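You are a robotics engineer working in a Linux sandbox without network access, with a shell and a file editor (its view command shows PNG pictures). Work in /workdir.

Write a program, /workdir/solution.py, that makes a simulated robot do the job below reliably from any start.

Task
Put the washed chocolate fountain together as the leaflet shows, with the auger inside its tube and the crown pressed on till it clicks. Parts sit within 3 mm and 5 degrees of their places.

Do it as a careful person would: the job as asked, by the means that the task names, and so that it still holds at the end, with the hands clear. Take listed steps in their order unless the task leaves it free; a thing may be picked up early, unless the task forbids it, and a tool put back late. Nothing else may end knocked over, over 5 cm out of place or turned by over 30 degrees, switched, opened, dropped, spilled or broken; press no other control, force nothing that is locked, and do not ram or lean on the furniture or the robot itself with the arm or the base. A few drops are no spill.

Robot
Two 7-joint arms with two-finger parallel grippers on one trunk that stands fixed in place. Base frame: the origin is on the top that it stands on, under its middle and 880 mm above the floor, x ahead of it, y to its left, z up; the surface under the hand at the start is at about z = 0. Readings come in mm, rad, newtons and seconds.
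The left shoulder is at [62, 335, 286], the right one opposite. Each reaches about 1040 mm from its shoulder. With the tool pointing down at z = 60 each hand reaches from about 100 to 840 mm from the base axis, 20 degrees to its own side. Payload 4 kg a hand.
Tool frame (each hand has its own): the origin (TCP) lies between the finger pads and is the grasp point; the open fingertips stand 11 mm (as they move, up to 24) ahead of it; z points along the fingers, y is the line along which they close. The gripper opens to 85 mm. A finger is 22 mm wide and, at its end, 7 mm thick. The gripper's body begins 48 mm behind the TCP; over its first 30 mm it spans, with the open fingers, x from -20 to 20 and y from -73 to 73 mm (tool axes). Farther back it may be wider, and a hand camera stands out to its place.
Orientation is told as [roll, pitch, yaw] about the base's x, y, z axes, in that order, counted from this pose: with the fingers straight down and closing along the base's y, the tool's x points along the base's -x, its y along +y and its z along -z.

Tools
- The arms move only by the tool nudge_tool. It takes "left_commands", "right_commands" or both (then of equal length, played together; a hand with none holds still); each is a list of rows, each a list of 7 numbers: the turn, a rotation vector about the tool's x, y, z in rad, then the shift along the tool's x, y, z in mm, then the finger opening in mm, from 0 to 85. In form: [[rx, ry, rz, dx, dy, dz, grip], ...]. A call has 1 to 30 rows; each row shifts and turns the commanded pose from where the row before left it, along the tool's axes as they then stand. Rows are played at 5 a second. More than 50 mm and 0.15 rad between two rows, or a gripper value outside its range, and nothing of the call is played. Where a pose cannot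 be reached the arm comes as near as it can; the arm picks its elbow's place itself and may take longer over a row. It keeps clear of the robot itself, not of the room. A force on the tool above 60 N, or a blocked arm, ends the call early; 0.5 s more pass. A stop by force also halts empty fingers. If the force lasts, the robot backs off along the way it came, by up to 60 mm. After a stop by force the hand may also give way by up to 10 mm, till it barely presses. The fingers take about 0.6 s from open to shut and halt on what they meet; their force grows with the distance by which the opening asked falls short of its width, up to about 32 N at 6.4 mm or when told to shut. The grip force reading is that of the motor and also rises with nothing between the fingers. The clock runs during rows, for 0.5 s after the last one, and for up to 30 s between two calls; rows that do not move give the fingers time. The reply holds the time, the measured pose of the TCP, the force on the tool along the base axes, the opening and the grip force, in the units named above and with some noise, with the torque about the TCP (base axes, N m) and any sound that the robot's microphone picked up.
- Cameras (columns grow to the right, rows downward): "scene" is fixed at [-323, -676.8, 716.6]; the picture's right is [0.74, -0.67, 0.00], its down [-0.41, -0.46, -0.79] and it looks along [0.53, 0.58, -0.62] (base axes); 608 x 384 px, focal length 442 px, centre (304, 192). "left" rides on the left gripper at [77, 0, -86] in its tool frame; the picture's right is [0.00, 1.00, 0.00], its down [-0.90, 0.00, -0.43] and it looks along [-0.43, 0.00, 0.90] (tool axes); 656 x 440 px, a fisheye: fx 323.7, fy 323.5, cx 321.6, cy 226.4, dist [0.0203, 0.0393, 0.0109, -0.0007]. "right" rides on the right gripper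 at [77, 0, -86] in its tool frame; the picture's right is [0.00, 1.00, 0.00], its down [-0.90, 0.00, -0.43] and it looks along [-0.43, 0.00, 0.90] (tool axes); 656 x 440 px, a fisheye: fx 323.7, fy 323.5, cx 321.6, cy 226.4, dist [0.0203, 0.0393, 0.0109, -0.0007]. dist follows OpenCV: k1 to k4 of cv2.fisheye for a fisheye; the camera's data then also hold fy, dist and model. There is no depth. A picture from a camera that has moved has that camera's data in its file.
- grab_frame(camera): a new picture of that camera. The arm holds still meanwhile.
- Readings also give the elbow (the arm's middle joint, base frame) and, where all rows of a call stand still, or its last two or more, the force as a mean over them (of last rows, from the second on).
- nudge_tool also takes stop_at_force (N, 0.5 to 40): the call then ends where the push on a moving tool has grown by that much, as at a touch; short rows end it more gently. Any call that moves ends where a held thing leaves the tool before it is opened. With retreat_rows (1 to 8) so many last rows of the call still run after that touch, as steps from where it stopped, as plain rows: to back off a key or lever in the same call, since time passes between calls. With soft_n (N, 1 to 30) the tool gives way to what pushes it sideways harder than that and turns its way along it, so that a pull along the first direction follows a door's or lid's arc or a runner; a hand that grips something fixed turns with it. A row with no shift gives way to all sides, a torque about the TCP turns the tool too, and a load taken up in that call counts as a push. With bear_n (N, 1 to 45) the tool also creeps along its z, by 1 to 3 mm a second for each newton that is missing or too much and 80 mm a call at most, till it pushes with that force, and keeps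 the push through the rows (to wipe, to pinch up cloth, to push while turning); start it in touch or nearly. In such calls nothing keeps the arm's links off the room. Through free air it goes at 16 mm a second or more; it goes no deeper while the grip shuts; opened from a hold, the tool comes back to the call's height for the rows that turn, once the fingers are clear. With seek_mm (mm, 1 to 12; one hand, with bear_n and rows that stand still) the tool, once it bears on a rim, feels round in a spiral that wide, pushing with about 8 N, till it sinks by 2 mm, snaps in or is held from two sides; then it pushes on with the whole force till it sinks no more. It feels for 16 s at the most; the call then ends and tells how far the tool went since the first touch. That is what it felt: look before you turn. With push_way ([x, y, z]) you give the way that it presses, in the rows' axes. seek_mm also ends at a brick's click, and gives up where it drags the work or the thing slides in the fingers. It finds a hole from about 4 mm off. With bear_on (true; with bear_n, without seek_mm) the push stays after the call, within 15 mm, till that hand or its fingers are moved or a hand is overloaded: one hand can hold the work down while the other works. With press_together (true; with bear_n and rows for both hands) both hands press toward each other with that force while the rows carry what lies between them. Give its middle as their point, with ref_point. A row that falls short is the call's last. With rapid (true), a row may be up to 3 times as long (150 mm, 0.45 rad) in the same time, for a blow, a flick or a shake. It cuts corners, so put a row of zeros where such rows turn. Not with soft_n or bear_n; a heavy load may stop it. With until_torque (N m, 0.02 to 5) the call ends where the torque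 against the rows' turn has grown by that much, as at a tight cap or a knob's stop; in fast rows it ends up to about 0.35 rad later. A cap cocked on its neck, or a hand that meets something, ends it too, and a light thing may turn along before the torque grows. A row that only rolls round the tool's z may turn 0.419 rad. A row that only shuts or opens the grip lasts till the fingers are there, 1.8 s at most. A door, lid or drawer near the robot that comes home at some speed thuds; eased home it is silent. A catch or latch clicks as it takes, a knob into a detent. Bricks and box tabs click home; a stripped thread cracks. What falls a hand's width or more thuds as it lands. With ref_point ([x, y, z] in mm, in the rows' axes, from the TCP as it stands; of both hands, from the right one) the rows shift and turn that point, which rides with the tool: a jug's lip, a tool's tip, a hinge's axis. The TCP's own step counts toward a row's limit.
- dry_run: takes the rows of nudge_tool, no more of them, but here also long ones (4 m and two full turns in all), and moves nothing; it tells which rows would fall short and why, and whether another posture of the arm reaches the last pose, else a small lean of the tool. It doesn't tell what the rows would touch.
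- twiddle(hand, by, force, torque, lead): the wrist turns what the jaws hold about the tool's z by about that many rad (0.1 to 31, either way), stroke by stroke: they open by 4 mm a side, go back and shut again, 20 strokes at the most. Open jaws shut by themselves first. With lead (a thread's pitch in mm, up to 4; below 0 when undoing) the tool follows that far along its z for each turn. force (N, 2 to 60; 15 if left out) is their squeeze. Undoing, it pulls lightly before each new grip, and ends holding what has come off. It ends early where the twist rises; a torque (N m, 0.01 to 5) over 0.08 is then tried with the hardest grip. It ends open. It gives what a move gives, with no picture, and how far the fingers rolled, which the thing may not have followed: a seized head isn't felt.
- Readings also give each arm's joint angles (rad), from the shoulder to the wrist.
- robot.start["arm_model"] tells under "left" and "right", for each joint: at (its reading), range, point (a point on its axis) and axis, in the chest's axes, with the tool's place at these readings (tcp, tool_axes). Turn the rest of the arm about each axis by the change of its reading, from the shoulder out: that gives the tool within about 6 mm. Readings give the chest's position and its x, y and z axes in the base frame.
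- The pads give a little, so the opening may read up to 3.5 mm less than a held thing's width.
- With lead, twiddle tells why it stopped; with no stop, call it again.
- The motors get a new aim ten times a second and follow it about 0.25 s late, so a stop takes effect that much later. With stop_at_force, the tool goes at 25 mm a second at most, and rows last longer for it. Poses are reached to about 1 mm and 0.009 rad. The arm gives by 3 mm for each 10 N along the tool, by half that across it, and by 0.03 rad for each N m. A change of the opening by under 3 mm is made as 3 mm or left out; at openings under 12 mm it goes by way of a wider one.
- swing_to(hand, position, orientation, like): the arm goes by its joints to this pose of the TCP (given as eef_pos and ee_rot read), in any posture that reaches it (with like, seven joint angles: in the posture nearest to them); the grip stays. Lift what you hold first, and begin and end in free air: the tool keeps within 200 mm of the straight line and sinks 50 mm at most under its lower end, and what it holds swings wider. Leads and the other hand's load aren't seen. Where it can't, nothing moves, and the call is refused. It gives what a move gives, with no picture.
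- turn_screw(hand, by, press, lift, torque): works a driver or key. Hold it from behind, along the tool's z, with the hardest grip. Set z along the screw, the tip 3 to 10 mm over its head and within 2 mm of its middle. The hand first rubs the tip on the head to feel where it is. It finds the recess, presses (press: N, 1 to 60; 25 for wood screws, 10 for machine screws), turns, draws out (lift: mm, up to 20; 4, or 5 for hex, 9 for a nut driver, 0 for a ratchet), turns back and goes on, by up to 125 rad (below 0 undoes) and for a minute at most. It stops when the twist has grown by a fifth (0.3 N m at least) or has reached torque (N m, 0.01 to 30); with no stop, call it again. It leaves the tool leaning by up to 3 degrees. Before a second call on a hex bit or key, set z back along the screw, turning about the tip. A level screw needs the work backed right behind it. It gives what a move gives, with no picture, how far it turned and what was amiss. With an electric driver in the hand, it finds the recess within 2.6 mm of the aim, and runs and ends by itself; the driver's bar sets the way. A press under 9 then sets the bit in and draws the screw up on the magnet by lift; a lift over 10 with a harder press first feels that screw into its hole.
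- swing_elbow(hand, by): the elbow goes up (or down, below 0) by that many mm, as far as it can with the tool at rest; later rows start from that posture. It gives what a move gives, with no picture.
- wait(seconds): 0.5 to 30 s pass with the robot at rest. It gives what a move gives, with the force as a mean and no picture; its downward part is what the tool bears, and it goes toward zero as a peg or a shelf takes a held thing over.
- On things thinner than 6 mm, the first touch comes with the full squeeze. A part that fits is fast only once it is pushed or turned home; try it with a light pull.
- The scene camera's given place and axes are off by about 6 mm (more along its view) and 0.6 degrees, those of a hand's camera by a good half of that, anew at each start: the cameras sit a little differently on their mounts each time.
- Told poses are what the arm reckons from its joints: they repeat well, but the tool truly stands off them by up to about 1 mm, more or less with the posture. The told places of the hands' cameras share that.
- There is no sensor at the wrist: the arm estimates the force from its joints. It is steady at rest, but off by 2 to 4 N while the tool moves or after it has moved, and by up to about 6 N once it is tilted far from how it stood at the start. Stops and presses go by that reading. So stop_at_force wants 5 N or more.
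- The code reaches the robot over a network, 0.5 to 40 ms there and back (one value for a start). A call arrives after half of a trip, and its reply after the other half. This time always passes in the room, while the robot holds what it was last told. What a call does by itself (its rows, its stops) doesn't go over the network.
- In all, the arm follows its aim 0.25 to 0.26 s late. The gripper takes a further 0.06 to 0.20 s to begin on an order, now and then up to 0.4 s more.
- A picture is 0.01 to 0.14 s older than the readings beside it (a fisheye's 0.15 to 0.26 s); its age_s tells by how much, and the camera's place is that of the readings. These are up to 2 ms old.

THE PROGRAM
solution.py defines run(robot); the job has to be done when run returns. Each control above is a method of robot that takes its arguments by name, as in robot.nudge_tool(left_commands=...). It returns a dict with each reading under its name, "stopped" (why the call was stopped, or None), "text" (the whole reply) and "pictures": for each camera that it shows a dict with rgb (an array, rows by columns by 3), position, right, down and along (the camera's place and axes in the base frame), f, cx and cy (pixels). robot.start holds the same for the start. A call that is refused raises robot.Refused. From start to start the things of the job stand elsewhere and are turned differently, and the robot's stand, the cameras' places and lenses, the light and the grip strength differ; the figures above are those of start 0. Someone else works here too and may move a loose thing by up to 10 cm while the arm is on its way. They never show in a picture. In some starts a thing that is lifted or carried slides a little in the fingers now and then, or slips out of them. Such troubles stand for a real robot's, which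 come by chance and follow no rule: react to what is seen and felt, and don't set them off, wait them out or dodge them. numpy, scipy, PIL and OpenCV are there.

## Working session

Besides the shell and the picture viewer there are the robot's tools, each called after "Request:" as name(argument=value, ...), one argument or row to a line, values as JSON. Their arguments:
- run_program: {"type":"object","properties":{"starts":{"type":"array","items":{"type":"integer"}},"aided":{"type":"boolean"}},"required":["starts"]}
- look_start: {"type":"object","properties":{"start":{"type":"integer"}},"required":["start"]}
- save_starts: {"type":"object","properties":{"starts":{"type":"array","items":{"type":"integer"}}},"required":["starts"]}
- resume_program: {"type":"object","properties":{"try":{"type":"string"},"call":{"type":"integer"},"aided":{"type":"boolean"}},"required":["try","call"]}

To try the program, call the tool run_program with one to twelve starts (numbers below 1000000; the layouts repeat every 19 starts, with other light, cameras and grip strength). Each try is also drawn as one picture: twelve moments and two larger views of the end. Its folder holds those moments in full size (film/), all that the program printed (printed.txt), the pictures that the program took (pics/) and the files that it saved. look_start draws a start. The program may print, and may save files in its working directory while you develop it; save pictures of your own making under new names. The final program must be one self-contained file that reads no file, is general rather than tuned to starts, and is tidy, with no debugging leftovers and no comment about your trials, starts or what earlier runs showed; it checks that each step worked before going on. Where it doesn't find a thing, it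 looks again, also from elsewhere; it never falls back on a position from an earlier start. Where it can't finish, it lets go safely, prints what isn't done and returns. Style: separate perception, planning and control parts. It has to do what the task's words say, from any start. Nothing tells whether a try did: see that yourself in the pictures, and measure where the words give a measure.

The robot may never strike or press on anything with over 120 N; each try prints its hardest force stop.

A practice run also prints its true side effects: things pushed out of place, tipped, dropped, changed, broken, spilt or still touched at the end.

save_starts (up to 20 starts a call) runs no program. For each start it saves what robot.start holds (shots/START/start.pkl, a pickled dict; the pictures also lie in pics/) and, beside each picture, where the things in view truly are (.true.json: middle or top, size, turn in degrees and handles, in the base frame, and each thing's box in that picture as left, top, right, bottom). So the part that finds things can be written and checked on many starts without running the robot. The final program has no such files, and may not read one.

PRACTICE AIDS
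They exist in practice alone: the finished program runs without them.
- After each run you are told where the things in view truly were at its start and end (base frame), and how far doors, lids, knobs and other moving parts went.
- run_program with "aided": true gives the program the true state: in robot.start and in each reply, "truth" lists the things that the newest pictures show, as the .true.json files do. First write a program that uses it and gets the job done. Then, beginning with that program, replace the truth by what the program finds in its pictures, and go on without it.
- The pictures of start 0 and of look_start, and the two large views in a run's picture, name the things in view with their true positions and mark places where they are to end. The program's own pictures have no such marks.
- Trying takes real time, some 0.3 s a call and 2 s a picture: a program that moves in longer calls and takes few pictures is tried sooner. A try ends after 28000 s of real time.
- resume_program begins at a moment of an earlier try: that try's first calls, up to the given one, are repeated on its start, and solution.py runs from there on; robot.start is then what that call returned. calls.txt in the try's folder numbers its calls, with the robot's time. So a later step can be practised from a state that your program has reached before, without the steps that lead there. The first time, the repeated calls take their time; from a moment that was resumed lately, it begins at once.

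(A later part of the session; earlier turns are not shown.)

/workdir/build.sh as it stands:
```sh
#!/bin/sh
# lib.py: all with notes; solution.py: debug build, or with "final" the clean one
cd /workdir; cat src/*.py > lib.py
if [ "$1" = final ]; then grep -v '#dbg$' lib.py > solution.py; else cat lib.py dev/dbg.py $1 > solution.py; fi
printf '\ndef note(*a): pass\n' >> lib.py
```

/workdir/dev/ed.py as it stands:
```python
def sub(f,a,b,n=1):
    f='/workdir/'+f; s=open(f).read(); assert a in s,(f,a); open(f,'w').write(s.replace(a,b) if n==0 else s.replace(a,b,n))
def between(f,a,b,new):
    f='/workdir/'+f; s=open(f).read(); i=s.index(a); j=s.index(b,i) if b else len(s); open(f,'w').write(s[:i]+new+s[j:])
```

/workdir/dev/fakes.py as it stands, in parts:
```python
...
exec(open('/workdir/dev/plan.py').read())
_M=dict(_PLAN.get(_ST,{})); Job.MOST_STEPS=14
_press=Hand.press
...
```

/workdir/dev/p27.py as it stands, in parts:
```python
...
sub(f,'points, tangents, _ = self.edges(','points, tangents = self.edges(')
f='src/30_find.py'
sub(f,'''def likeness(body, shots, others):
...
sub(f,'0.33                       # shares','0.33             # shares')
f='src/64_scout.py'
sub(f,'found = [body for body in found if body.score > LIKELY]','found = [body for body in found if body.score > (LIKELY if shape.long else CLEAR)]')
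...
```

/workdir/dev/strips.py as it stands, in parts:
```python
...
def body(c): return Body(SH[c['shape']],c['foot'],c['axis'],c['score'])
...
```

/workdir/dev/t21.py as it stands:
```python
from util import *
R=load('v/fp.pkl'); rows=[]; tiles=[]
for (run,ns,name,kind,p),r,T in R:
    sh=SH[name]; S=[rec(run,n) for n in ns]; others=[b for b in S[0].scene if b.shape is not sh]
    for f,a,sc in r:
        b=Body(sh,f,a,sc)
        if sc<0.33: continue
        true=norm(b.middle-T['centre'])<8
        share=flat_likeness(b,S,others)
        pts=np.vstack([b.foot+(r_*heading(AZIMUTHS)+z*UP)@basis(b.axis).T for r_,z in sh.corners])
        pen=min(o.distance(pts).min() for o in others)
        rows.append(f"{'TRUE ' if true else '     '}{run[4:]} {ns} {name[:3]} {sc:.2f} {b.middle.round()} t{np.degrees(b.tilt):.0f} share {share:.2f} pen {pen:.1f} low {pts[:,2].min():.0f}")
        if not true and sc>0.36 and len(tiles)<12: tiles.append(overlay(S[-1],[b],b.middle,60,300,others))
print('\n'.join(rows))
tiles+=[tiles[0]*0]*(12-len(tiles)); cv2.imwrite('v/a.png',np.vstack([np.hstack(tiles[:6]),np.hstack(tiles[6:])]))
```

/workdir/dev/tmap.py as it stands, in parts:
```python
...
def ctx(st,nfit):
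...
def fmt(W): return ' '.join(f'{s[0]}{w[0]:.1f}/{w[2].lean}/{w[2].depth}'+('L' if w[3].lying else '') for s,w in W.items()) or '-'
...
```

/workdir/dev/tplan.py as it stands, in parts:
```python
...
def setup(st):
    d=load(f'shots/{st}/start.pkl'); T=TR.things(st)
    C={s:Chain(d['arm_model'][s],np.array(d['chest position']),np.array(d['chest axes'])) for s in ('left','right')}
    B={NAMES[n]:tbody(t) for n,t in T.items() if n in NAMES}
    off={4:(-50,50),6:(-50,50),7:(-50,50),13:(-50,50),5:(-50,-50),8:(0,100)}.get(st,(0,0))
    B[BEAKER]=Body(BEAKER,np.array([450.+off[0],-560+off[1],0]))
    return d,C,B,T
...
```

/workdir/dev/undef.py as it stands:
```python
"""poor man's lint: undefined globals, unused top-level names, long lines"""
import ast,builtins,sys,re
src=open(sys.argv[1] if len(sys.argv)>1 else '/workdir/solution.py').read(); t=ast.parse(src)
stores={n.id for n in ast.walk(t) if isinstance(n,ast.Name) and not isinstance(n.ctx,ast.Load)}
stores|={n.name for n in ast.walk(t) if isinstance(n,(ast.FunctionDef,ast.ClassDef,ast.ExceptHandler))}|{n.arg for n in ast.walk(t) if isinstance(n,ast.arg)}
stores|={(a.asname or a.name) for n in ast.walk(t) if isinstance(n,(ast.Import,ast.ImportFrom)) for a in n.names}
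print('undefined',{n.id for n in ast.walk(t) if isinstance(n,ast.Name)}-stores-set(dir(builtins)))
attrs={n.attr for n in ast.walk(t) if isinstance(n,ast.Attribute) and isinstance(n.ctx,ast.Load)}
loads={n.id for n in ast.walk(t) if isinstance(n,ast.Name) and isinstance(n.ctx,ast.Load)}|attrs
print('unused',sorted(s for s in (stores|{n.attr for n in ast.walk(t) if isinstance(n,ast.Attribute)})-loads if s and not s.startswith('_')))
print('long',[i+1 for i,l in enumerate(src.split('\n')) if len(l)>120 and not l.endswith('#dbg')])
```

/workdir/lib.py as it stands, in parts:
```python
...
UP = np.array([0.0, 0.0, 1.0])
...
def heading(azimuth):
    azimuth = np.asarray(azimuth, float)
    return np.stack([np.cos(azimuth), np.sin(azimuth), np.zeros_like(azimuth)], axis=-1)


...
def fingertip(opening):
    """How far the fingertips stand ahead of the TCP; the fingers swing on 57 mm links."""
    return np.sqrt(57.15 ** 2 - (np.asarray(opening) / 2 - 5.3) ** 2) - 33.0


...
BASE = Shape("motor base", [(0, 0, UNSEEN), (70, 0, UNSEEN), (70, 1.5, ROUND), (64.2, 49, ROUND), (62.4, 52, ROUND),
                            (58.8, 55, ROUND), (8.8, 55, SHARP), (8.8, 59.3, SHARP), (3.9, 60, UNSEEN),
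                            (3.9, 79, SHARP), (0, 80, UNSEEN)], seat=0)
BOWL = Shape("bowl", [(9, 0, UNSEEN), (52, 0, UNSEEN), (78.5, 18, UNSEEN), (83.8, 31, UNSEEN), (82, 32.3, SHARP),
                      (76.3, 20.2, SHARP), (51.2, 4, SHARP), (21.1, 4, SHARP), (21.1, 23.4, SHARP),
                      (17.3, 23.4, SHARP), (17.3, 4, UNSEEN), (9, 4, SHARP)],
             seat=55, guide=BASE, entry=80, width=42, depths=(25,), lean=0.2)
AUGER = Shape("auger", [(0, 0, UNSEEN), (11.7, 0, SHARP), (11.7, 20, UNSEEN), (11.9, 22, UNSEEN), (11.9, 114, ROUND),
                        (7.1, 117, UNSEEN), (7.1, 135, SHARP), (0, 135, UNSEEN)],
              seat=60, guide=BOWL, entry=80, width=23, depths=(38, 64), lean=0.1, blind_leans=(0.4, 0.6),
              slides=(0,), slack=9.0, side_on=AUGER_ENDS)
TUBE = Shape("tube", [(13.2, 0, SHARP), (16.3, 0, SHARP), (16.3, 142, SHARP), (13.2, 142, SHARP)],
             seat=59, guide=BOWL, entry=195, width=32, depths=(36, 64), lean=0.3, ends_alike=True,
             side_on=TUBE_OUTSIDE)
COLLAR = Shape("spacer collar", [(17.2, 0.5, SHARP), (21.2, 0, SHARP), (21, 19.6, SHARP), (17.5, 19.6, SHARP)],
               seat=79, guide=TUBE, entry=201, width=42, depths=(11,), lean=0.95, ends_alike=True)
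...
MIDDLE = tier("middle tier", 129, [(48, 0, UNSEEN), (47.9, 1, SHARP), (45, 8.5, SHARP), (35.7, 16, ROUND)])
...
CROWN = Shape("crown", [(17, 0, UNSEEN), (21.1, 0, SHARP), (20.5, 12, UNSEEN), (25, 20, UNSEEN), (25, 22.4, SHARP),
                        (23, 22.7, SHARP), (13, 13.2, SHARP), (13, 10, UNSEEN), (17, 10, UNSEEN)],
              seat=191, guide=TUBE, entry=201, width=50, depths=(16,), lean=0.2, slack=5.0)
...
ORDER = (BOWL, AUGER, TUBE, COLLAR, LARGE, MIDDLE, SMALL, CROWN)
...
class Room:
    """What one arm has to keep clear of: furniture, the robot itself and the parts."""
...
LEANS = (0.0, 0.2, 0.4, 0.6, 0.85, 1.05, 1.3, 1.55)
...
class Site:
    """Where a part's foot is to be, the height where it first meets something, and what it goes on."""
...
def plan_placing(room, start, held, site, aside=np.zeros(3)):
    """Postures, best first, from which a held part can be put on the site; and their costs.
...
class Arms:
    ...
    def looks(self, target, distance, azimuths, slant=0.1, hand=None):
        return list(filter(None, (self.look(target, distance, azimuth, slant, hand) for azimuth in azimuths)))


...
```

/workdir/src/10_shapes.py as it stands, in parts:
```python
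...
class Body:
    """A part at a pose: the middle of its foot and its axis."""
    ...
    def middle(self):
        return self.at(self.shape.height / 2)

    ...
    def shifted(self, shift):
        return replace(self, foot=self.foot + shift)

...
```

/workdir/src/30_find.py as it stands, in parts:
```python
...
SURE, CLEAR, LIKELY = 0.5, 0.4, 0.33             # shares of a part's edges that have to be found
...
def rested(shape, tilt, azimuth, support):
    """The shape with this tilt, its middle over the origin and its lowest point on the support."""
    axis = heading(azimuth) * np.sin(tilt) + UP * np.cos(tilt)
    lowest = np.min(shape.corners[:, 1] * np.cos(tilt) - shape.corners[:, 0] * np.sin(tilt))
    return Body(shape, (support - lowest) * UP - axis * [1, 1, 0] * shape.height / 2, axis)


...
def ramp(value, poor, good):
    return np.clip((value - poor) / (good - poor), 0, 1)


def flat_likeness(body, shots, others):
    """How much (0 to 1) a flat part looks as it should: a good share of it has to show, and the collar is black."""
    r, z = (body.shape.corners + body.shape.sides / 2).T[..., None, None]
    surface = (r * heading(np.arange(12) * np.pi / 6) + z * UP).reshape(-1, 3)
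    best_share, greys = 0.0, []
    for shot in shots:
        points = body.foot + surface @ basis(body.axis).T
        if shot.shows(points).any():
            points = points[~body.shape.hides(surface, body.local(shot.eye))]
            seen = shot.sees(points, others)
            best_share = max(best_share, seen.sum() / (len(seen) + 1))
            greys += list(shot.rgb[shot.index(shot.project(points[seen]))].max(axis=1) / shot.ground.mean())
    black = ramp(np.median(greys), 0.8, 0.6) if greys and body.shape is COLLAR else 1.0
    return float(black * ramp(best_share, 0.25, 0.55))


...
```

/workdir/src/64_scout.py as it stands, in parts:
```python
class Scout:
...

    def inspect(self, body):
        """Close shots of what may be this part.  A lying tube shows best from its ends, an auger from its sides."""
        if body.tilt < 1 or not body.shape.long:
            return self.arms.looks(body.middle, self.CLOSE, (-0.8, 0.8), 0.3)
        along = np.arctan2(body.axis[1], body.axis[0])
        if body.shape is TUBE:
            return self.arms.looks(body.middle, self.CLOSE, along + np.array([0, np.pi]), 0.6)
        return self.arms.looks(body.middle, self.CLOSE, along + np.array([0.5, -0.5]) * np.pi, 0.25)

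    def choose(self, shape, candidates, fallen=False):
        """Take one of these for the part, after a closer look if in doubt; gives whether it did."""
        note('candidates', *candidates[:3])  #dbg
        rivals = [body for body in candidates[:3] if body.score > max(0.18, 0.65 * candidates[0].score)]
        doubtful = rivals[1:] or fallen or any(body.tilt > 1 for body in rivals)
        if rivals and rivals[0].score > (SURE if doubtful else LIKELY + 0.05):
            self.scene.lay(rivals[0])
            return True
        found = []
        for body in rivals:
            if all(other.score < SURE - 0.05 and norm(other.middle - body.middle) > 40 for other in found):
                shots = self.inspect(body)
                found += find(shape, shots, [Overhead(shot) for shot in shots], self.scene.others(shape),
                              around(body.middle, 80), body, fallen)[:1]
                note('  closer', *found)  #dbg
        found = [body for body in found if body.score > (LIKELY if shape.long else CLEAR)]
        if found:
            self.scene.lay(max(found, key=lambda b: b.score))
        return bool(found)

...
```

View /workdir/v/a.png

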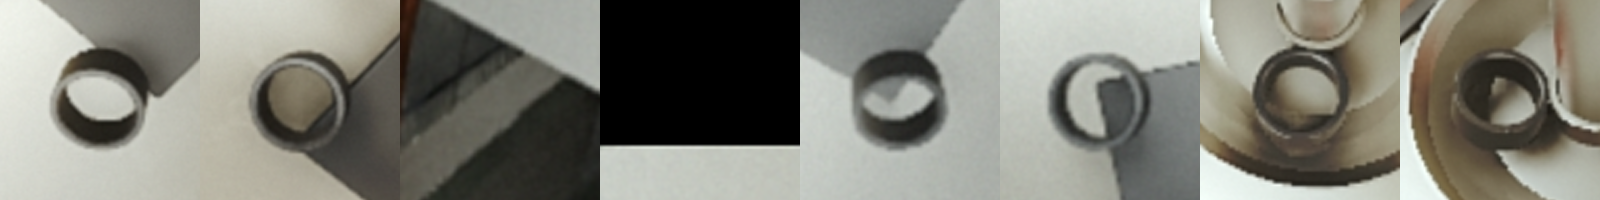

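```bash
cd /workdir && export OMP_NUM_THREADS=1 && cat > dev/p28.py <<'EOF'
from ed import *
sub('src/30_find.py','ramp(np.median(greys), 0.8, 0.6)','ramp(np.percentile(greys, 20), 0.85, 0.65)')
f='src/64_scout.py'
between(f,'    def inspect(','    def choose(','''    def inspect(self, body):
        """Close shots of what may be this part.  If it lies, it shows best from its ends; the auger from its sides."""
        if body.tilt < 1:
            return self.arms.looks(body.middle, self.CLOSE, (-0.8, 0.8), 0.3)
        along = np.arctan2(body.axis[1], body.axis[0])
        if body.shape is AUGER:
            return self.arms.looks(body.middle, self.CLOSE, along + np.array([0.5, -0.5]) * np.pi, 0.25)
        return self.arms.looks(body.middle, self.CLOSE, along + np.array([0, np.pi]), 0.6)

''')
sub(f,'''        if rivals and rivals[0].score > (SURE if doubtful else LIKELY + 0.05):''','''        if rivals and rivals[0].score > (SURE if doubtful else CLEAR - 0.02) and (shape.long or rivals[0].tilt < 1):''')
EOF
cd dev && python3 p28.py && cd .. && ./build.sh && python3 dev/t20.py && python3 dev/t21.py | grep spa; cat > dev/t23.py <<'EOF'
from tmap import *
# can a collar in the bowl be taken; can the crown be pressed
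def one(seed):
    r=np.random.default_rng(seed); st=seed%19
    B,O,best=ctx(st,3); B.pop(COLLAR); az=r.uniform(0,6.28); f=B[BASE].foot
    b=rested(COLLAR,0.26,az+np.pi,0).shifted(f+43*heading(az)); b.foot[2]+=74-b.middle[2]
    site=Site(f+79*UP,201,[B[s] for s in (BASE,BOWL,AUGER,TUBE)])
    out=f'{st} base{f[:2]} az{np.degrees(az):.0f}: {fmt(best(b,[site],90))} | aside {fmt(best(b,[Site(O[COLLAR],22.,[])],90))}'
    d,C,_,_=setup(st); stack=[Body(s,f+s.seat*UP) for s in (BASE,*ORDER)]; site=Site(f+191*UP,201,stack)
    for side in C:
        out+=' '+side[0]
        for lean in LEANS[1:4]:
            axis = np.array([np.sin(lean), 0, -np.cos(lean)]); u = Body(CROWN, [-11, 0, fingertip(40)] - CROWN.height * axis, axis)
            out+=' %d'%len(plan_placing(Room(C[side],stack[:-1],np.zeros((0,4)),90.),None,u,site,15*axis)[0])
    return out
with Pool(2) as p: print('\n'.join(p.map(one,range(19),1)))
EOF
python3 dev/t23.py
```

```text
35
TRUE start29 [47, 48] spa 0.46 [245. 447.  10.] t0 share 1.00 pen 73.8 low -0
     start29 [47, 48] spa 0.38 [278. 289.  36.] t11 share 1.00 pen -2.8 low 22
TRUE start29 [49, 50] spa 0.69 [245. 449.  11.] t13 share 1.00 pen 74.1 low -3
TRUE start32 [30, 31] spa 0.51 [195. 464.  11.] t12 share 1.00 pen 60.6 low -3
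TRUE start36 [43, 44] spa 0.46 [310.  38.  75.] t12 share 1.00 pen 0.3 low 61
0 base[290.  26.] az229: l3.5/1.05/11 r5.8/0.85/11 | aside l5.8/0.85/11 r6.6/0.85/11 l 56 62 61 r 55 56 65
1 base[272.  42.] az184: l3.9/0.85/11 r3.7/0.85/11 | aside l6.2/0.85/11 r5.0/0.85/11 l 64 74 78 r 64 64 75
2 base[338.  13.] az94: r4.6/0.85/11 | aside r5.5/0.85/11 l 0 37 57 r 0 36 54
3 base[346.  51.] az31: - | aside - l 0 43 60 r 0 35 52
4 base[294.  76.] az339: - | aside - l 62 68 69 r 56 54 58
5 base[278. -69.] az290: - | aside - l 66 61 70 r 71 78 76
6 base[269.  70.] az194: l4.1/0.85/11 r3.5/1.05/11 | aside l5.9/0.85/11 r5.2/0.85/11 l 70 78 71 r 64 61 72
7 base[291.  51.] az225: l3.4/0.85/11 r4.1/0.85/11 | aside l5.5/0.85/11 r6.2/0.85/11 l 57 66 66 r 56 55 62
8 base[292. 107.] az118: l6.3/1.05/11 r3.8/0.85/11 | aside r5.7/0.85/11 l 65 69 64 r 58 52 57
9 base[262.  11.] az313: - | aside - l 73 70 73 r 75 70 70
10 base[282.  34.] az344: - | aside - l 65 75 71 r 66 64 73
11 base[289.  15.] az46: - | aside - l 56 62 61 r 55 56 64
12 base[285.  17.] az90: r3.8/0.85/11 | aside r5.1/0.85/11 l 56 62 62 r 55 56 65
13 base[176.  62.] az311: l6.6/0.85/11 r4.3/1.05/11 | aside l7.6/0.85/11 r5.2/0.85/11 l 113 110 57 r 105 101 72
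14 base[346. -23.] az299: - | aside - l 0 36 54 r 0 39 59
15 base[267.  24.] az249: l3.7/1.05/11 r7.7/1.05/11 | aside l5.8/0.85/11 l 73 71 77 r 74 64 74
16 base[277.  34.] az204: l3.8/0.85/11 r3.8/0.85/11 | aside l5.2/0.85/11 r5.6/0.85/11 l 65 74 74 r 65 64 73
17 base[335.   2.] az304: - | aside - l 0 48 57 r 0 48 57
18 base[258.  40.] az144: r3.5/1.05/11 | aside r5.4/0.85/11 l 73 72 77 r 73 63 73
```

```bash
cd /workdir && cat > dev/plan.py <<'EOF'
_PLAN={36:dict(drop={COLLAR:(-30,40,0)},weak=1), 38:dict(flip=1), 43:dict(drop={TUBE:(-40,-90,0)}), 44:dict(drop={AUGER:(-20,-40,0),MIDDLE:(-60,60,0)})}
EOF
sed -i 's/Job.MOST_STEPS=14/Job.MOST_STEPS=20/' dev/fakes.py; ./build.sh dev/fakes.py && python3 dev/undef.py | head
```

```text
undefined {'_PLAN'}
unused ['sc']
long [2219, 2233, 2242, 2249, 2267, 2273]
```

Request:
run_program(
  starts=[38,36,43,44,46,42,50,49],
  aided=true,
)

```text
start 38: the program ran to its end; ended at 888 s after 502 calls; force stops 0; side effects: none; picture: runs/025_start38/film.png
truly, at the start (base frame, mm): fountain motor base middle [290.0, 26.0, 40.0], turned -8.0 degrees; fountain bowl middle [300.0, -199.0, 16.0], turned -119.0 degrees; fountain auger middle [324.0, -397.0, 76.0], turned -84.0 degrees; fountain tube middle [202.0, -474.0, 16.0], turned -66.0 degrees; spacer collar middle [264.0, 431.0, 18.0], turned -95.0 degrees; large fountain tier middle [397.0, 379.0, 23.0], turned -90.0 degrees; middle fountain tier middle [397.0, 191.0, 23.0], turned 177.0 degrees; small fountain tier middle [249.0, 311.0, 23.0], turned 143.0 degrees; fountain crown middle [289.0, 200.0, 20.0], turned -90.0 degrees; fountain peg board middle [368.0, -392.0, 14.0], turned -84.0 degrees; beaker middle [450.0, -560.0, 55.0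], turned -90.0 degrees; small shallow steel pan middle [560.0, -400.0, 33.0], turned -90.0 degrees; spray bottle trigger middle [633.0, -594.0, 225.0], turned to -0.0 degrees (shut 0.0, open 20.0); fountain tier board middle [355.0, 305.0, 4.0], turned -90.0 degrees; spray bottle middle [620.0, -560.0, 135.0], turned 110.0 degrees; highball glass middle [480.0, -690.0, 73.0], turned -90.0 degrees
truly, at the end (base frame, mm): fountain motor base middle [290.0, 27.0, 40.0], turned -9.0 degrees; fountain bowl middle [290.0, 27.0, 71.0], turned -62.0 degrees; fountain auger middle [290.0, 27.0, 127.0], turned -34.0 degrees; fountain tube middle [290.0, 26.0, 130.0], turned 58.0 degrees; large fountain tier middle [289.0, 25.0, 114.0], turned -152.0 degrees; middle fountain tier middle [398.0, 192.0, 23.0], turned -165.0 degrees; small fountain tier middle [249.0, 312.0, 23.0], turned 171.0 degrees; fountain crown middle [288.0, 206.0, 32.0], turned -155.0 degrees; hardness meter middle [247.0, -673.0, 9.0], turned -93.0 degrees; hardness meter power button middle [243.0, -754.0, 22.0], slid to -0.0 (shut 0.0, open 4.0); probe thermometer middle [327.0, -673.0, 9.0], turned -86.0 degrees; probe thermometer power button middle [332.0, -754.0, 22.0], slid to -0.0 (shut 0.0, open 4.0); beaker middle [450.0, -560.0, 55.0], turned -90.0 degrees; highball glass middle [480.0, -690.0, 73.0], turned -90.0 degrees; fountain peg board middle [368.0, -392.0, 14.0], turned -84.0 degrees; spray bottle trigger middle [633.0, -594.0, 225.0], turned to -0.0 degrees (shut 0.0, open 20.0)
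truly, parts that move: spray bottle trigger turns from 0 (shut) to 20 (open) degrees: -0 at the start, -0 to -0 on the way, -0 at the end; hardness meter power button slides from 0 (shut) to 4 (open) mm: -0 at the start, -0 to -0 on the way, -0 at the end; probe thermometer power button slides from 0 (shut) to 4 (open) mm: -0 at the start, -0 to -0 on the way, -0 at the end; fork drawer slides from 0 (shut) to 368 (open) mm: 0 at the start, 0 to 0 on the way, 0 at the end; spoon drawer slides from 0 (shut) to 368 (open) mm: 0 at the start, 0 to 0 on the way, 0 at the end
Trouble: neither hand can take the large tier
Trouble: neither hand can take the large tier
Trouble: neither hand can take the large tier
Trouble: neither hand can take the large tier
Trouble: neither hand can take the large tier
Trouble: neither hand can take the large tier
Trouble: neither hand can take the large tier
Trouble: neither hand can take the large tier
Trouble: neither hand can take the large tier
Trouble: neither hand can take the large tier
Trouble: neither hand can take the large tier
Trouble: neither hand can take the large tier
Trouble: neither hand can take the large tier
Trouble: neither hand can take the large tier
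Trouble: neither hand can take the large tier
Trouble: neither hand can take the large tier
Trouble: neither hand can take the large tier
Trouble: neither hand can take the large tier
Trouble: neither hand can take the large tier
Not done: the middle tier is not fitted; the small tier is not fitted; the crown is not fitted; the crown has not clicked home

start 36: the program ran to its end; ended at 1384 s after 491 calls; force stops 0; side effects: none; picture: runs/025_start36/film.png
truly, at the start (base frame, mm): fountain motor base middle [335.0, 2.0, 40.0], turned -85.0 degrees; fountain bowl middle [266.0, -232.0, 16.0], turned -72.0 degrees; fountain auger middle [258.0, -405.0, 76.0], turned -102.0 degrees; fountain tube middle [298.0, -435.0, 79.0], turned -101.0 degrees; spacer collar middle [230.0, 410.0, 16.0], turned 140.0 degrees; large fountain tier middle [384.0, 354.0, 23.0], turned -100.0 degrees; middle fountain tier middle [369.0, 195.0, 23.0], turned -100.0 degrees; small fountain tier middle [262.0, 284.0, 23.0], turned -103.0 degrees; fountain crown middle [247.0, 196.0, 20.0], turned -100.0 degrees; beaker middle [450.0, -560.0, 55.0], turned -90.0 degrees; fountain peg board middle [302.0, -414.0, 14.0], turned -102.0 degrees; small shallow steel pan middle [560.0, -400.0, 33.0], turned -90.0 degrees; spray bottle middle [620.0, -560.0, 135.0], turned 110.0 degrees; fountain tier board middle [329.0, 288.0, 4.0], turned -100.0 degrees; highball glass middle [480.0, -690.0, 73.0], turned -90.0 degrees; probe thermometer middle [327.0, -673.0, 9.0], turned -86.0 degrees
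truly, at the end (base frame, mm): fountain motor base middle [335.0, 2.0, 40.0], turned -85.0 degrees; fountain bowl middle [335.0, 1.0, 71.0], turned 15.0 degrees; fountain auger middle [335.0, 1.0, 127.0], turned -11.0 degrees; fountain tube middle [334.0, 1.0, 130.0], turned -38.0 degrees; spacer collar middle [367.0, 21.0, 80.0], turned 158.0 degrees; large fountain tier middle [384.0, 354.0, 23.0], turned -100.0 degrees; middle fountain tier middle [369.0, 195.0, 23.0], turned -100.0 degrees; small fountain tier middle [262.0, 284.0, 23.0], turned -103.0 degrees; fountain crown middle [247.0, 196.0, 20.0], turned -100.0 degrees; hardness meter middle [247.0, -673.0, 9.0], turned -93.0 degrees; hardness meter power button middle [243.0, -754.0, 22.0], slid to -0.0 (shut 0.0, open 4.0); probe thermometer middle [327.0, -673.0, 9.0], turned -86.0 degrees; probe thermometer power button middle [332.0, -754.0, 22.0], slid to -0.0 (shut 0.0, open 4.0); beaker middle [450.0, -560.0, 55.0], turned -90.0 degrees; fountain peg board middle [302.0, -414.0, 14.0], turned -102.0 degrees; highball glass middle [480.0, -690.0, 73.0], turned -90.0 degrees
truly, parts that move: hardness meter power button slides from 0 (shut) to 4 (open) mm: -0 at the start, -0 to -0 on the way, -0 at the end; probe thermometer power button slides from 0 (shut) to 4 (open) mm: -0 at the start, -0 to -0 on the way, -0 at the end; spray bottle trigger turns from 0 (shut) to 20 (open) degrees: -0 at the start, -0 to -0 on the way, -0 at the end; fork drawer slides from 0 (shut) to 368 (open) mm: 0 at the start, 0 to 0 on the way, 0 at the end
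Trouble: the spacer collar slipped (made)
Trouble: the spacer collar was not found
Trouble: neither hand can take the spacer collar
Trouble: neither hand can take the spacer collar
Trouble: neither hand can take the spacer collar
Trouble: neither hand can take the spacer collar
Trouble: the spacer collar was not found
Trouble: neither hand can take the spacer collar
Trouble: neither hand can take the spacer collar
Trouble: neither hand can take the spacer collar
Trouble: neither hand can take the spacer collar
Not done: the spacer collar is not fitted; the large tier is not fitted; the middle tier is not fitted; the small tier is not fitted; the crown is not fitted; the crown has not clicked home

start 43: the program ran to its end; ended at 950 s after 466 calls; force stops 0; side effects: none; picture: runs/025_start43/film.png
truly, at the start (base frame, mm): fountain motor base middle [278.0, -69.0, 40.0], turned -112.0 degrees; fountain bowl middle [207.0, -269.0, 16.0], turned -90.0 degrees; fountain auger middle [207.0, -481.0, 76.0], turned -95.0 degrees; fountain tube middle [354.0, -387.0, 71.0], turned 139.0 degrees; spacer collar middle [179.0, 394.0, 15.0], turned -117.0 degrees; large fountain tier middle [335.0, 320.0, 23.0], turned -93.0 degrees; middle fountain tier middle [325.0, 187.0, 23.0], turned 90.0 degrees; small fountain tier middle [224.0, 251.0, 23.0], turned -93.0 degrees; fountain crown middle [211.0, 174.0, 20.0], turned 5.0 degrees; beaker middle [400.0, -610.0, 55.0], turned -90.0 degrees; fountain peg board middle [252.0, -485.0, 14.0], turned -95.0 degrees; chocolate fountain leaflet middle [530.0, 250.0, 133.0], turned -90.0 degrees; highball glass middle [430.0, -740.0, 73.0], turned -90.0 degrees; probe thermometer middle [277.0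, -723.0, 9.0], turned -86.0 degrees; hardness meter middle [197.0, -723.0, 9.0], turned -93.0 degrees; probe thermometer power button middle [282.0, -804.0, 22.0], slid to -0.0 (shut 0.0, open 4.0)
truly, at the end (base frame, mm): fountain motor base middle [278.0, -69.0, 40.0], turned -112.0 degrees; fountain bowl middle [277.0, -70.0, 71.0], turned -74.0 degrees; fountain auger middle [277.0, -70.0, 127.0], turned -120.0 degrees; fountain tube middle [277.0, -69.0, 130.0], turned -15.0 degrees; large fountain tier middle [277.0, -69.0, 114.0], turned -146.0 degrees; middle fountain tier middle [277.0, -70.0, 144.0], turned 20.0 degrees; small fountain tier middle [277.0, -69.0, 174.0], turned 177.0 degrees; fountain crown middle [277.0, -69.0, 203.0], turned -89.0 degrees; beaker middle [400.0, -610.0, 55.0], turned -90.0 degrees; fountain peg board middle [252.0, -485.0, 14.0], turned -95.0 degrees; hardness meter middle [197.0, -723.0, 9.0], turned -93.0 degrees; probe thermometer middle [277.0, -723.0, 9.0], turned -86.0 degrees; hardness meter power button middle [193.0, -804.0, 22.0], slid to -0.0 (shut 0.0, open 4.0); probe thermometer power button middle [282.0, -804.0, 22.0], slid to -0.0 (shut 0.0, open 4.0); highball glass middle [430.0, -740.0, 73.0], turned -90.0 degrees; spray bottle middle [570.0, -610.0, 135.0], turned 110.0 degrees
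truly, parts that move: probe thermometer power button slides from 0 (shut) to 4 (open) mm: -0 at the start, -0 to -0 on the way, -0 at the end; hardness meter power button slides from 0 (shut) to 4 (open) mm: -0 at the start, -0 to -0 on the way, -0 at the end; spray bottle trigger turns from 0 (shut) to 20 (open) degrees: -0 at the start, -0 to -0 on the way, -0 at the end; spoon drawer slides from 0 (shut) to 368 (open) mm: 0 at the start, 0 to 0 on the way, 0 at the end; fork drawer slides from 0 (shut) to 368 (open) mm: 0 at the start, 0 to 0 on the way, 0 at the end
Trouble: the bowl is not where it was
Trouble: the tube slipped (made)
Trouble: the tube is not where it was
Trouble: the tube is not where it was
The fountain is put together.

start 44: the program ran to its end; ended at 2325 s after 953 calls; force stops 0; side effects: none; picture: runs/025_start44/film.png
truly, at the start (base frame, mm): fountain motor base middle [269.0, 70.0, 40.0], turned -70.0 degrees; fountain bowl middle [250.0, -122.0, 16.0], turned 2.0 degrees; fountain auger middle [261.0, -392.0, 76.0], turned -89.0 degrees; fountain tube middle [361.0, -280.0, 71.0], turned 10.0 degrees; spacer collar middle [226.0, 462.0, 18.0], turned 87.0 degrees; large fountain tier middle [342.0, 418.0, 23.0], turned -88.0 degrees; middle fountain tier middle [359.0, 258.0, 23.0], turned -88.0 degrees; small fountain tier middle [207.0, 352.0, 23.0], turned -93.0 degrees; fountain crown middle [267.0, 223.0, 20.0], turned -12.0 degrees; beaker middle [400.0, -510.0, 55.0], turned -90.0 degrees; highball glass middle [430.0, -640.0, 73.0], turned -90.0 degrees; probe thermometer middle [277.0, -623.0, 9.0], turned -86.0 degrees; probe thermometer power button middle [282.0, -704.0, 22.0],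 slid to -0.0 (shut 0.0, open 4.0); hardness meter middle [197.0, -623.0, 9.0], turned -93.0 degrees; hardness meter power button middle [193.0, -704.0, 22.0], slid to -0.0 (shut 0.0, open 4.0); fountain peg board middle [306.0, -391.0, 14.0], turned -89.0 degrees
truly, at the end (base frame, mm): fountain motor base middle [269.0, 70.0, 40.0], turned -70.0 degrees; fountain bowl middle [269.0, 70.0, 71.0], turned 93.0 degrees; fountain tube middle [269.0, 69.0, 130.0], turned 76.0 degrees; spacer collar middle [269.0, 70.0, 89.0], turned -40.0 degrees; large fountain tier middle [268.0, 70.0, 114.0], turned -154.0 degrees; middle fountain tier middle [259.0, 183.0, 28.0], turned 135.0 degrees; small fountain tier middle [207.0, 352.0, 23.0], turned -93.0 degrees; fountain crown middle [273.0, 227.0, 20.0], turned -16.0 degrees; hardness meter power button middle [193.0, -704.0, 22.0], slid to -0.0 (shut 0.0, open 4.0); hardness meter middle [197.0, -623.0, 9.0], turned -93.0 degrees; probe thermometer power button middle [282.0, -704.0, 22.0], slid to -0.0 (shut 0.0, open 4.0); probe thermometer middle [277.0, -623.0, 9.0], turned -86.0 degrees; highball glass middle [430.0, -640.0, 73.0], turned -90.0 degrees; beaker middle [400.0, -510.0, 55.0], turned -90.0 degrees; fountain peg board middle [306.0, -391.0, 14.0], turned -89.0 degrees; spray bottle trigger middle [583.0, -544.0, 225.0], turned to -0.0 degrees (shut 0.0, open 20.0)
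truly, parts that move: probe thermometer power button slides from 0 (shut) to 4 (open) mm: -0 at the start, -0 to -0 on the way, -0 at the end; hardness meter power button slides from 0 (shut) to 4 (open) mm: -0 at the start, -0 to -0 on the way, -0 at the end; spray bottle trigger turns from 0 (shut) to 20 (open) degrees: -0 at the start, -0 to -0 on the way, -0 at the end; spoon drawer slides from 0 (shut) to 368 (open) mm: 0 at the start, 0 to 0 on the way, 0 at the end; fork drawer slides from 0 (shut) to 368 (open) mm: 0 at the start, 0 to 0 on the way, 0 at the end
Trouble: the auger slipped (made)
Trouble: the middle tier slipped (made)
Trouble: the middle tier slipped out of the right hand
Trouble: the middle tier slipped out of the right hand
Trouble: the middle tier was not found
Trouble: the middle tier was not found
Trouble: the middle tier was not found
Trouble: the middle tier was not found
Trouble: the middle tier was not found
Trouble: the middle tier was not found
Trouble: the middle tier was not found
Trouble: the middle tier was not found
Trouble: the middle tier was not found
Trouble: the middle tier was not found
Trouble: the fingers did not close on the middle tier alone
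Trouble: the middle tier was not found
Trouble: the middle tier was not found
Trouble: the middle tier was not found
Not done: the middle tier is not fitted; the small tier is not fitted; the crown is not fitted; the crown has not clicked home

start 46: the program ran to its end; ended at 669 s after 371 calls; force stops 0; side effects: none; picture: runs/025_start46/film.png
truly, at the start (base frame, mm): fountain motor base middle [292.0, 107.0, 40.0], turned -87.0 degrees; fountain bowl middle [346.0, -95.0, 16.0], turned 0.0 degrees; fountain auger middle [243.0, -353.0, 76.0], turned -61.0 degrees; fountain tube middle [366.0, -436.0, 16.0], turned 25.0 degrees; spacer collar middle [275.0, 450.0, 18.0], turned -147.0 degrees; large fountain tier middle [391.0, 518.0, 22.0], turned -77.0 degrees; middle fountain tier middle [391.0, 281.0, 23.0], turned -90.0 degrees; small fountain tier middle [271.0, 366.0, 23.0], turned -90.0 degrees; fountain crown middle [271.0, 261.0, 20.0], turned -90.0 degrees; beaker middle [457.0, -478.0, 55.0], turned -63.0 degrees; highball glass middle [480.0, -590.0, 73.0], turned -90.0 degrees; fountain peg board middle [282.0, -331.0, 14.0], turned -61.0 degrees; spray bottle trigger middle [633.0, -494.0, 225.0], turned to -0.0 degrees (shut 0.0, open 20.0); probe thermometer middle [327.0, -573.0, 9.0], turned -86.0 degrees; spray bottle middle [620.0, -460.0, 135.0], turned 110.0 degrees; hardness meter middle [247.0, -573.0, 9.0], turned -93.0 degrees
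truly, at the end (base frame, mm): fountain motor base middle [292.0, 107.0, 40.0], turned -87.0 degrees; fountain bowl middle [293.0, 107.0, 71.0], turned 48.0 degrees; fountain auger middle [292.0, 107.0, 127.0], turned 86.0 degrees; fountain tube middle [293.0, 107.0, 130.0], turned 158.0 degrees; spacer collar middle [293.0, 106.0, 89.0], turned -42.0 degrees; large fountain tier middle [293.0, 107.0, 114.0], turned -30.0 degrees; middle fountain tier middle [293.0, 107.0, 144.0], turned -103.0 degrees; small fountain tier middle [293.0, 107.0, 174.0], turned -159.0 degrees; fountain crown middle [293.0, 107.0, 203.0], turned -90.0 degrees; hardness meter power button middle [243.0, -654.0, 22.0], slid to -0.0 (shut 0.0, open 4.0); hardness meter middle [247.0, -573.0, 9.0], turned -93.0 degrees; probe thermometer power button middle [332.0, -654.0, 22.0], slid to -0.0 (shut 0.0, open 4.0); probe thermometer middle [327.0, -573.0, 9.0], turned -86.0 degrees; highball glass middle [480.0, -590.0, 73.0], turned -90.0 degrees; wiping cloth middle [281.0, -821.0, 1.0], its own corners [[216.0, -706.0, 1.0], [212.0, -926.0, 2.0], [224.0, -932.0, 3.0], [220.0, -712.0, 3.0]], 53% lying open; beaker middle [457.0, -478.0, 55.0], turned -63.0 degrees
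truly, parts that move: spray bottle trigger turns from 0 (shut) to 20 (open) degrees: -0 at the start, -0 to -0 on the way, -0 at the end; hardness meter power button slides from 0 (shut) to 4 (open) mm: -0 at the start, -0 to -0 on the way, -0 at the end; probe thermometer power button slides from 0 (shut) to 4 (open) mm: -0 at the start, -0 to -0 on the way, -0 at the end; spoon drawer slides from 0 (shut) to 368 (open) mm: 0 at the start, 0 to 0 on the way, 0 at the end; fork drawer slides from 0 (shut) to 368 (open) mm: 0 at the start, 0 to 0 on the way, 0 at the end
The fountain is put together.

start 42: the program ran to its end; ended at 626 s after 350 calls; force stops 0; side effects: none; picture: runs/025_start42/film.png
truly, at the start (base frame, mm): fountain motor base middle [294.0, 76.0, 40.0], turned 170.0 degrees; fountain bowl middle [205.0, -153.0, 16.0], turned 40.0 degrees; fountain auger middle [247.0, -350.0, 76.0], turned -107.0 degrees; fountain tube middle [276.0, -518.0, 16.0], turned 161.0 degrees; spacer collar middle [228.0, 490.0, 17.0], turned -107.0 degrees; large fountain tier middle [337.0, 415.0, 23.0], turned -90.0 degrees; middle fountain tier middle [329.0, 293.0, 23.0], turned -4.0 degrees; small fountain tier middle [180.0, 343.0, 22.0], turned -124.0 degrees; fountain crown middle [193.0, 226.0, 20.0], turned -164.0 degrees; beaker middle [400.0, -510.0, 55.0], turned -90.0 degrees; highball glass middle [430.0, -640.0, 73.0], turned -90.0 degrees; probe thermometer middle [284.0, -624.0, 9.0], turned -94.0 degrees; probe thermometer power button middle [278.0, -705.0, 22.0], slid to -0.0 (shut 0.0, open 4.0); hardness meter middle [202.0, -625.0, 9.0], turned -89.0 degrees; hardness meter power button middle [203.0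, -707.0, 22.0], slid to -0.0 (shut 0.0, open 4.0); fountain peg board middle [290.0, -363.0, 14.0], turned -107.0 degrees
truly, at the end (base frame, mm): fountain motor base middle [294.0, 76.0, 40.0], turned 170.0 degrees; fountain bowl middle [294.0, 77.0, 71.0], turned 106.0 degrees; fountain auger middle [294.0, 77.0, 127.0], turned -14.0 degrees; fountain tube middle [294.0, 77.0, 130.0], turned -37.0 degrees; large fountain tier middle [294.0, 77.0, 114.0], turned -151.0 degrees; middle fountain tier middle [295.0, 77.0, 144.0], turned -71.0 degrees; small fountain tier middle [294.0, 78.0, 174.0], turned 116.0 degrees; fountain crown middle [294.0, 77.0, 203.0], turned 154.0 degrees; hardness meter power button middle [203.0, -707.0, 22.0], slid to -0.0 (shut 0.0, open 4.0); hardness meter middle [202.0, -625.0, 9.0], turned -89.0 degrees; probe thermometer power button middle [278.0, -705.0, 22.0], slid to -0.0 (shut 0.0, open 4.0); probe thermometer middle [284.0, -624.0, 9.0], turned -94.0 degrees; highball glass middle [430.0, -640.0, 73.0], turned -90.0 degrees; beaker middle [400.0, -510.0, 55.0], turned -90.0 degrees; fountain peg board middle [290.0, -362.0, 14.0], turned -107.0 degrees; wiping cloth middle [231.0, -871.0, 1.0], its own corners [[166.0, -756.0, 1.0], [162.0, -976.0, 2.0], [174.0, -982.0, 3.0], [170.0, -762.0, 3.0]], 53% lying open
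truly, parts that move: probe thermometer power button slides from 0 (shut) to 4 (open) mm: -0 at the start, -0 to -0 on the way, -0 at the end; hardness meter power button slides from 0 (shut) to 4 (open) mm: -0 at the start, -0 to -0 on the way, -0 at the end; spray bottle trigger turns from 0 (shut) to 20 (open) degrees: -0 at the start, -0 to -0 on the way, -0 at the end; spoon drawer slides from 0 (shut) to 368 (open) mm: 0 at the start, 0 to 0 on the way, 0 at the end; fork drawer slides from 0 (shut) to 368 (open) mm: 0 at the start, 0 to 0 on the way, 0 at the end
Trouble: the tube slipped out of the right hand
Trouble: the tube slipped out of the right hand
The fountain is put together.

start 50: the program ran to its end; ended at 482 s after 293 calls; force stops 0; side effects: none; picture: runs/025_start50/film.png
truly, at the start (base frame, mm): fountain motor base middle [285.0, 17.0, 40.0], turned 97.0 degrees; fountain bowl middle [267.0, -180.0, 16.0], turned 77.0 degrees; fountain auger middle [273.0, -385.0, 76.0], turned -83.0 degrees; fountain tube middle [250.0, -229.0, 39.0], turned 18.0 degrees; spacer collar middle [258.0, 418.0, 18.0], turned -94.0 degrees; large fountain tier middle [388.0, 394.0, 23.0], turned -7.0 degrees; middle fountain tier middle [373.0, 214.0, 23.0], turned -94.0 degrees; small fountain tier middle [260.0, 307.0, 23.0], turned -94.0 degrees; fountain crown middle [261.0, 181.0, 20.0], turned 10.0 degrees; beaker middle [450.0, -560.0, 55.0], turned -90.0 degrees; fountain peg board middle [318.0, -380.0, 14.0], turned -83.0 degrees; fountain tier board middle [325.0, 302.0, 4.0], turned -94.0 degrees; small shallow steel pan middle [560.0, -400.0, 33.0], turned -90.0 degrees; spray bottle middle [620.0, -560.0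, 135.0], turned 110.0 degrees; highball glass middle [480.0, -690.0, 73.0], turned -90.0 degrees; chocolate fountain leaflet middle [580.0, 287.0, 133.0], turned -89.0 degrees
truly, at the end (base frame, mm): fountain motor base middle [285.0, 17.0, 40.0], turned 97.0 degrees; fountain bowl middle [285.0, 17.0, 71.0], turned 150.0 degrees; fountain auger middle [285.0, 17.0, 127.0], turned -93.0 degrees; fountain tube middle [285.0, 17.0, 130.0], turned -40.0 degrees; spacer collar middle [285.0, 17.0, 89.0], turned -179.0 degrees; large fountain tier middle [286.0, 18.0, 114.0], turned -43.0 degrees; middle fountain tier middle [285.0, 17.0, 144.0], turned -168.0 degrees; small fountain tier middle [285.0, 17.0, 174.0], turned 153.0 degrees; fountain crown middle [285.0, 17.0, 203.0], turned -66.0 degrees; hardness meter middle [247.0, -673.0, 9.0], turned -93.0 degrees; hardness meter power button middle [243.0, -754.0, 22.0], slid to -0.0 (shut 0.0, open 4.0); probe thermometer middle [327.0, -673.0, 9.0], turned -86.0 degrees; probe thermometer power button middle [332.0, -754.0, 22.0], slid to -0.0 (shut 0.0, open 4.0); beaker middle [450.0, -560.0, 55.0], turned -90.0 degrees; highball glass middle [480.0, -690.0, 73.0], turned -90.0 degrees; fountain peg board middle [318.0, -380.0, 14.0], turned -83.0 degrees
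truly, parts that move: hardness meter power button slides from 0 (shut) to 4 (open) mm: -0 at the start, -0 to -0 on the way, -0 at the end; probe thermometer power button slides from 0 (shut) to 4 (open) mm: -0 at the start, -0 to -0 on the way, -0 at the end; spray bottle trigger turns from 0 (shut) to 20 (open) degrees: -0 at the start, -0 to -0 on the way, -0 at the end
The fountain is put together.

start 49: the program ran to its end; ended at 508 s after 298 calls; force stops 0; side effects: none; picture: runs/025_start49/film.png
truly, at the start (base frame, mm): fountain motor base middle [289.0, 15.0, 40.0], turned -95.0 degrees; fountain bowl middle [278.0, -168.0, 16.0], turned 86.0 degrees; fountain auger middle [302.0, -410.0, 76.0], turned -76.0 degrees; fountain tube middle [363.0, -534.0, 16.0], turned 12.0 degrees; spacer collar middle [225.0, 380.0, 17.0], turned -4.0 degrees; large fountain tier middle [382.0, 374.0, 23.0], turned -88.0 degrees; middle fountain tier middle [372.0, 186.0, 23.0], turned 179.0 degrees; small fountain tier middle [278.0, 295.0, 23.0], turned -88.0 degrees; fountain crown middle [243.0, 186.0, 20.0], turned -34.0 degrees; coffee cup middle [518.0, -47.0, 33.0], turned -148.0 degrees; cutlery pot middle [625.0, -40.0, 65.0], turned -90.0 degrees; soup bowl middle [575.0, -195.0, 28.0], turned 64.0 degrees; fountain tier board middle [343.0, 297.0, 4.0], turned -88.0 degrees; chocolate fountain leaflet middle [574.0, 285.0, 133.0], turned -90.0 degrees; fountain peg board middle [345.0, -399.0, 14.0], turned -76.0 degrees
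truly, at the end (base frame, mm): fountain motor base middle [289.0, 15.0, 40.0], turned -95.0 degrees; fountain bowl middle [289.0, 15.0, 71.0], turned 167.0 degrees; fountain auger middle [289.0, 15.0, 127.0], turned -72.0 degrees; fountain tube middle [289.0, 15.0, 130.0], turned -77.0 degrees; large fountain tier middle [289.0, 15.0, 114.0], turned -119.0 degrees; middle fountain tier middle [289.0, 15.0, 144.0], turned 165.0 degrees; small fountain tier middle [289.0, 15.0, 174.0], turned 179.0 degrees; fountain crown middle [289.0, 15.0, 203.0], turned -95.0 degrees; hardness meter middle [247.0, -673.0, 9.0], turned -93.0 degrees; hardness meter power button middle [243.0, -754.0, 22.0], slid to -0.0 (shut 0.0, open 4.0); probe thermometer middle [327.0, -673.0, 9.0], turned -86.0 degrees; probe thermometer power button middle [332.0, -754.0, 22.0], slid to -0.0 (shut 0.0, open 4.0); beaker middle [450.0, -560.0, 55.0], turned -90.0 degrees; highball glass middle [480.0, -690.0, 73.0], turned -90.0 degrees; fountain peg board middle [345.0, -399.0, 14.0], turned -76.0 degrees; spray bottle trigger middle [633.0, -594.0, 225.0], turned to -0.0 degrees (shut 0.0, open 20.0)
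truly, parts that move: spoon drawer slides from 0 (shut) to 368 (open) mm: 0 at the start, 0 to 0 on the way, 0 at the end; spray bottle trigger turns from 0 (shut) to 20 (open) degrees: -0 at the start, -0 to -0 on the way, -0 at the end; hardness meter power button slides from 0 (shut) to 4 (open) mm: -0 at the start, -0 to -0 on the way, -0 at the end; probe thermometer power button slides from 0 (shut) to 4 (open) mm: -0 at the start, -0 to -0 on the way, -0 at the end; fork drawer slides from 0 (shut) to 368 (open) mm: 0 at the start, 0 to 0 on the way, 0 at the end
The fountain is put together.
```

```bash
cd /workdir; ls; ls runs | tail -20; wc -l src/*.py; cat build.sh
```

```text
build.sh
dev
lib.py
mont.py
pics
runs
shots
solution.py
src
start0
truth.py
v
021_start37
021_start38
022_start31
023_start31
024_start28
024_start34
024_start36
024_start38
024_start39
024_start40
024_start41
024_start45
025_start36
025_start38
025_start42
025_start43
025_start44
025_start46
025_start49
025_start50
    90 src/00_head.py
   138 src/10_shapes.py
    49 src/11_kit.py
   194 src/20_camera.py
   355 src/30_find.py
   306 src/40_kin.py
    35 src/45_plan.py
   250 src/46_transfer.py
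    55 src/50_scene.py
   179 src/60_hand.py
    68 src/62_arms.py
   201 src/64_scout.py
   294 src/70_job.py
  2214 total
#!/bin/sh
# lib.py: all with notes; solution.py: debug build, or with "final" the clean one
cd /workdir; cat src/*.py > lib.py
if [ "$1" = final ]; then grep -v '#dbg$' lib.py > solution.py; else cat lib.py dev/dbg.py $1 > solution.py; fi
printf '\ndef note(*a): pass\n' >> lib.py
```

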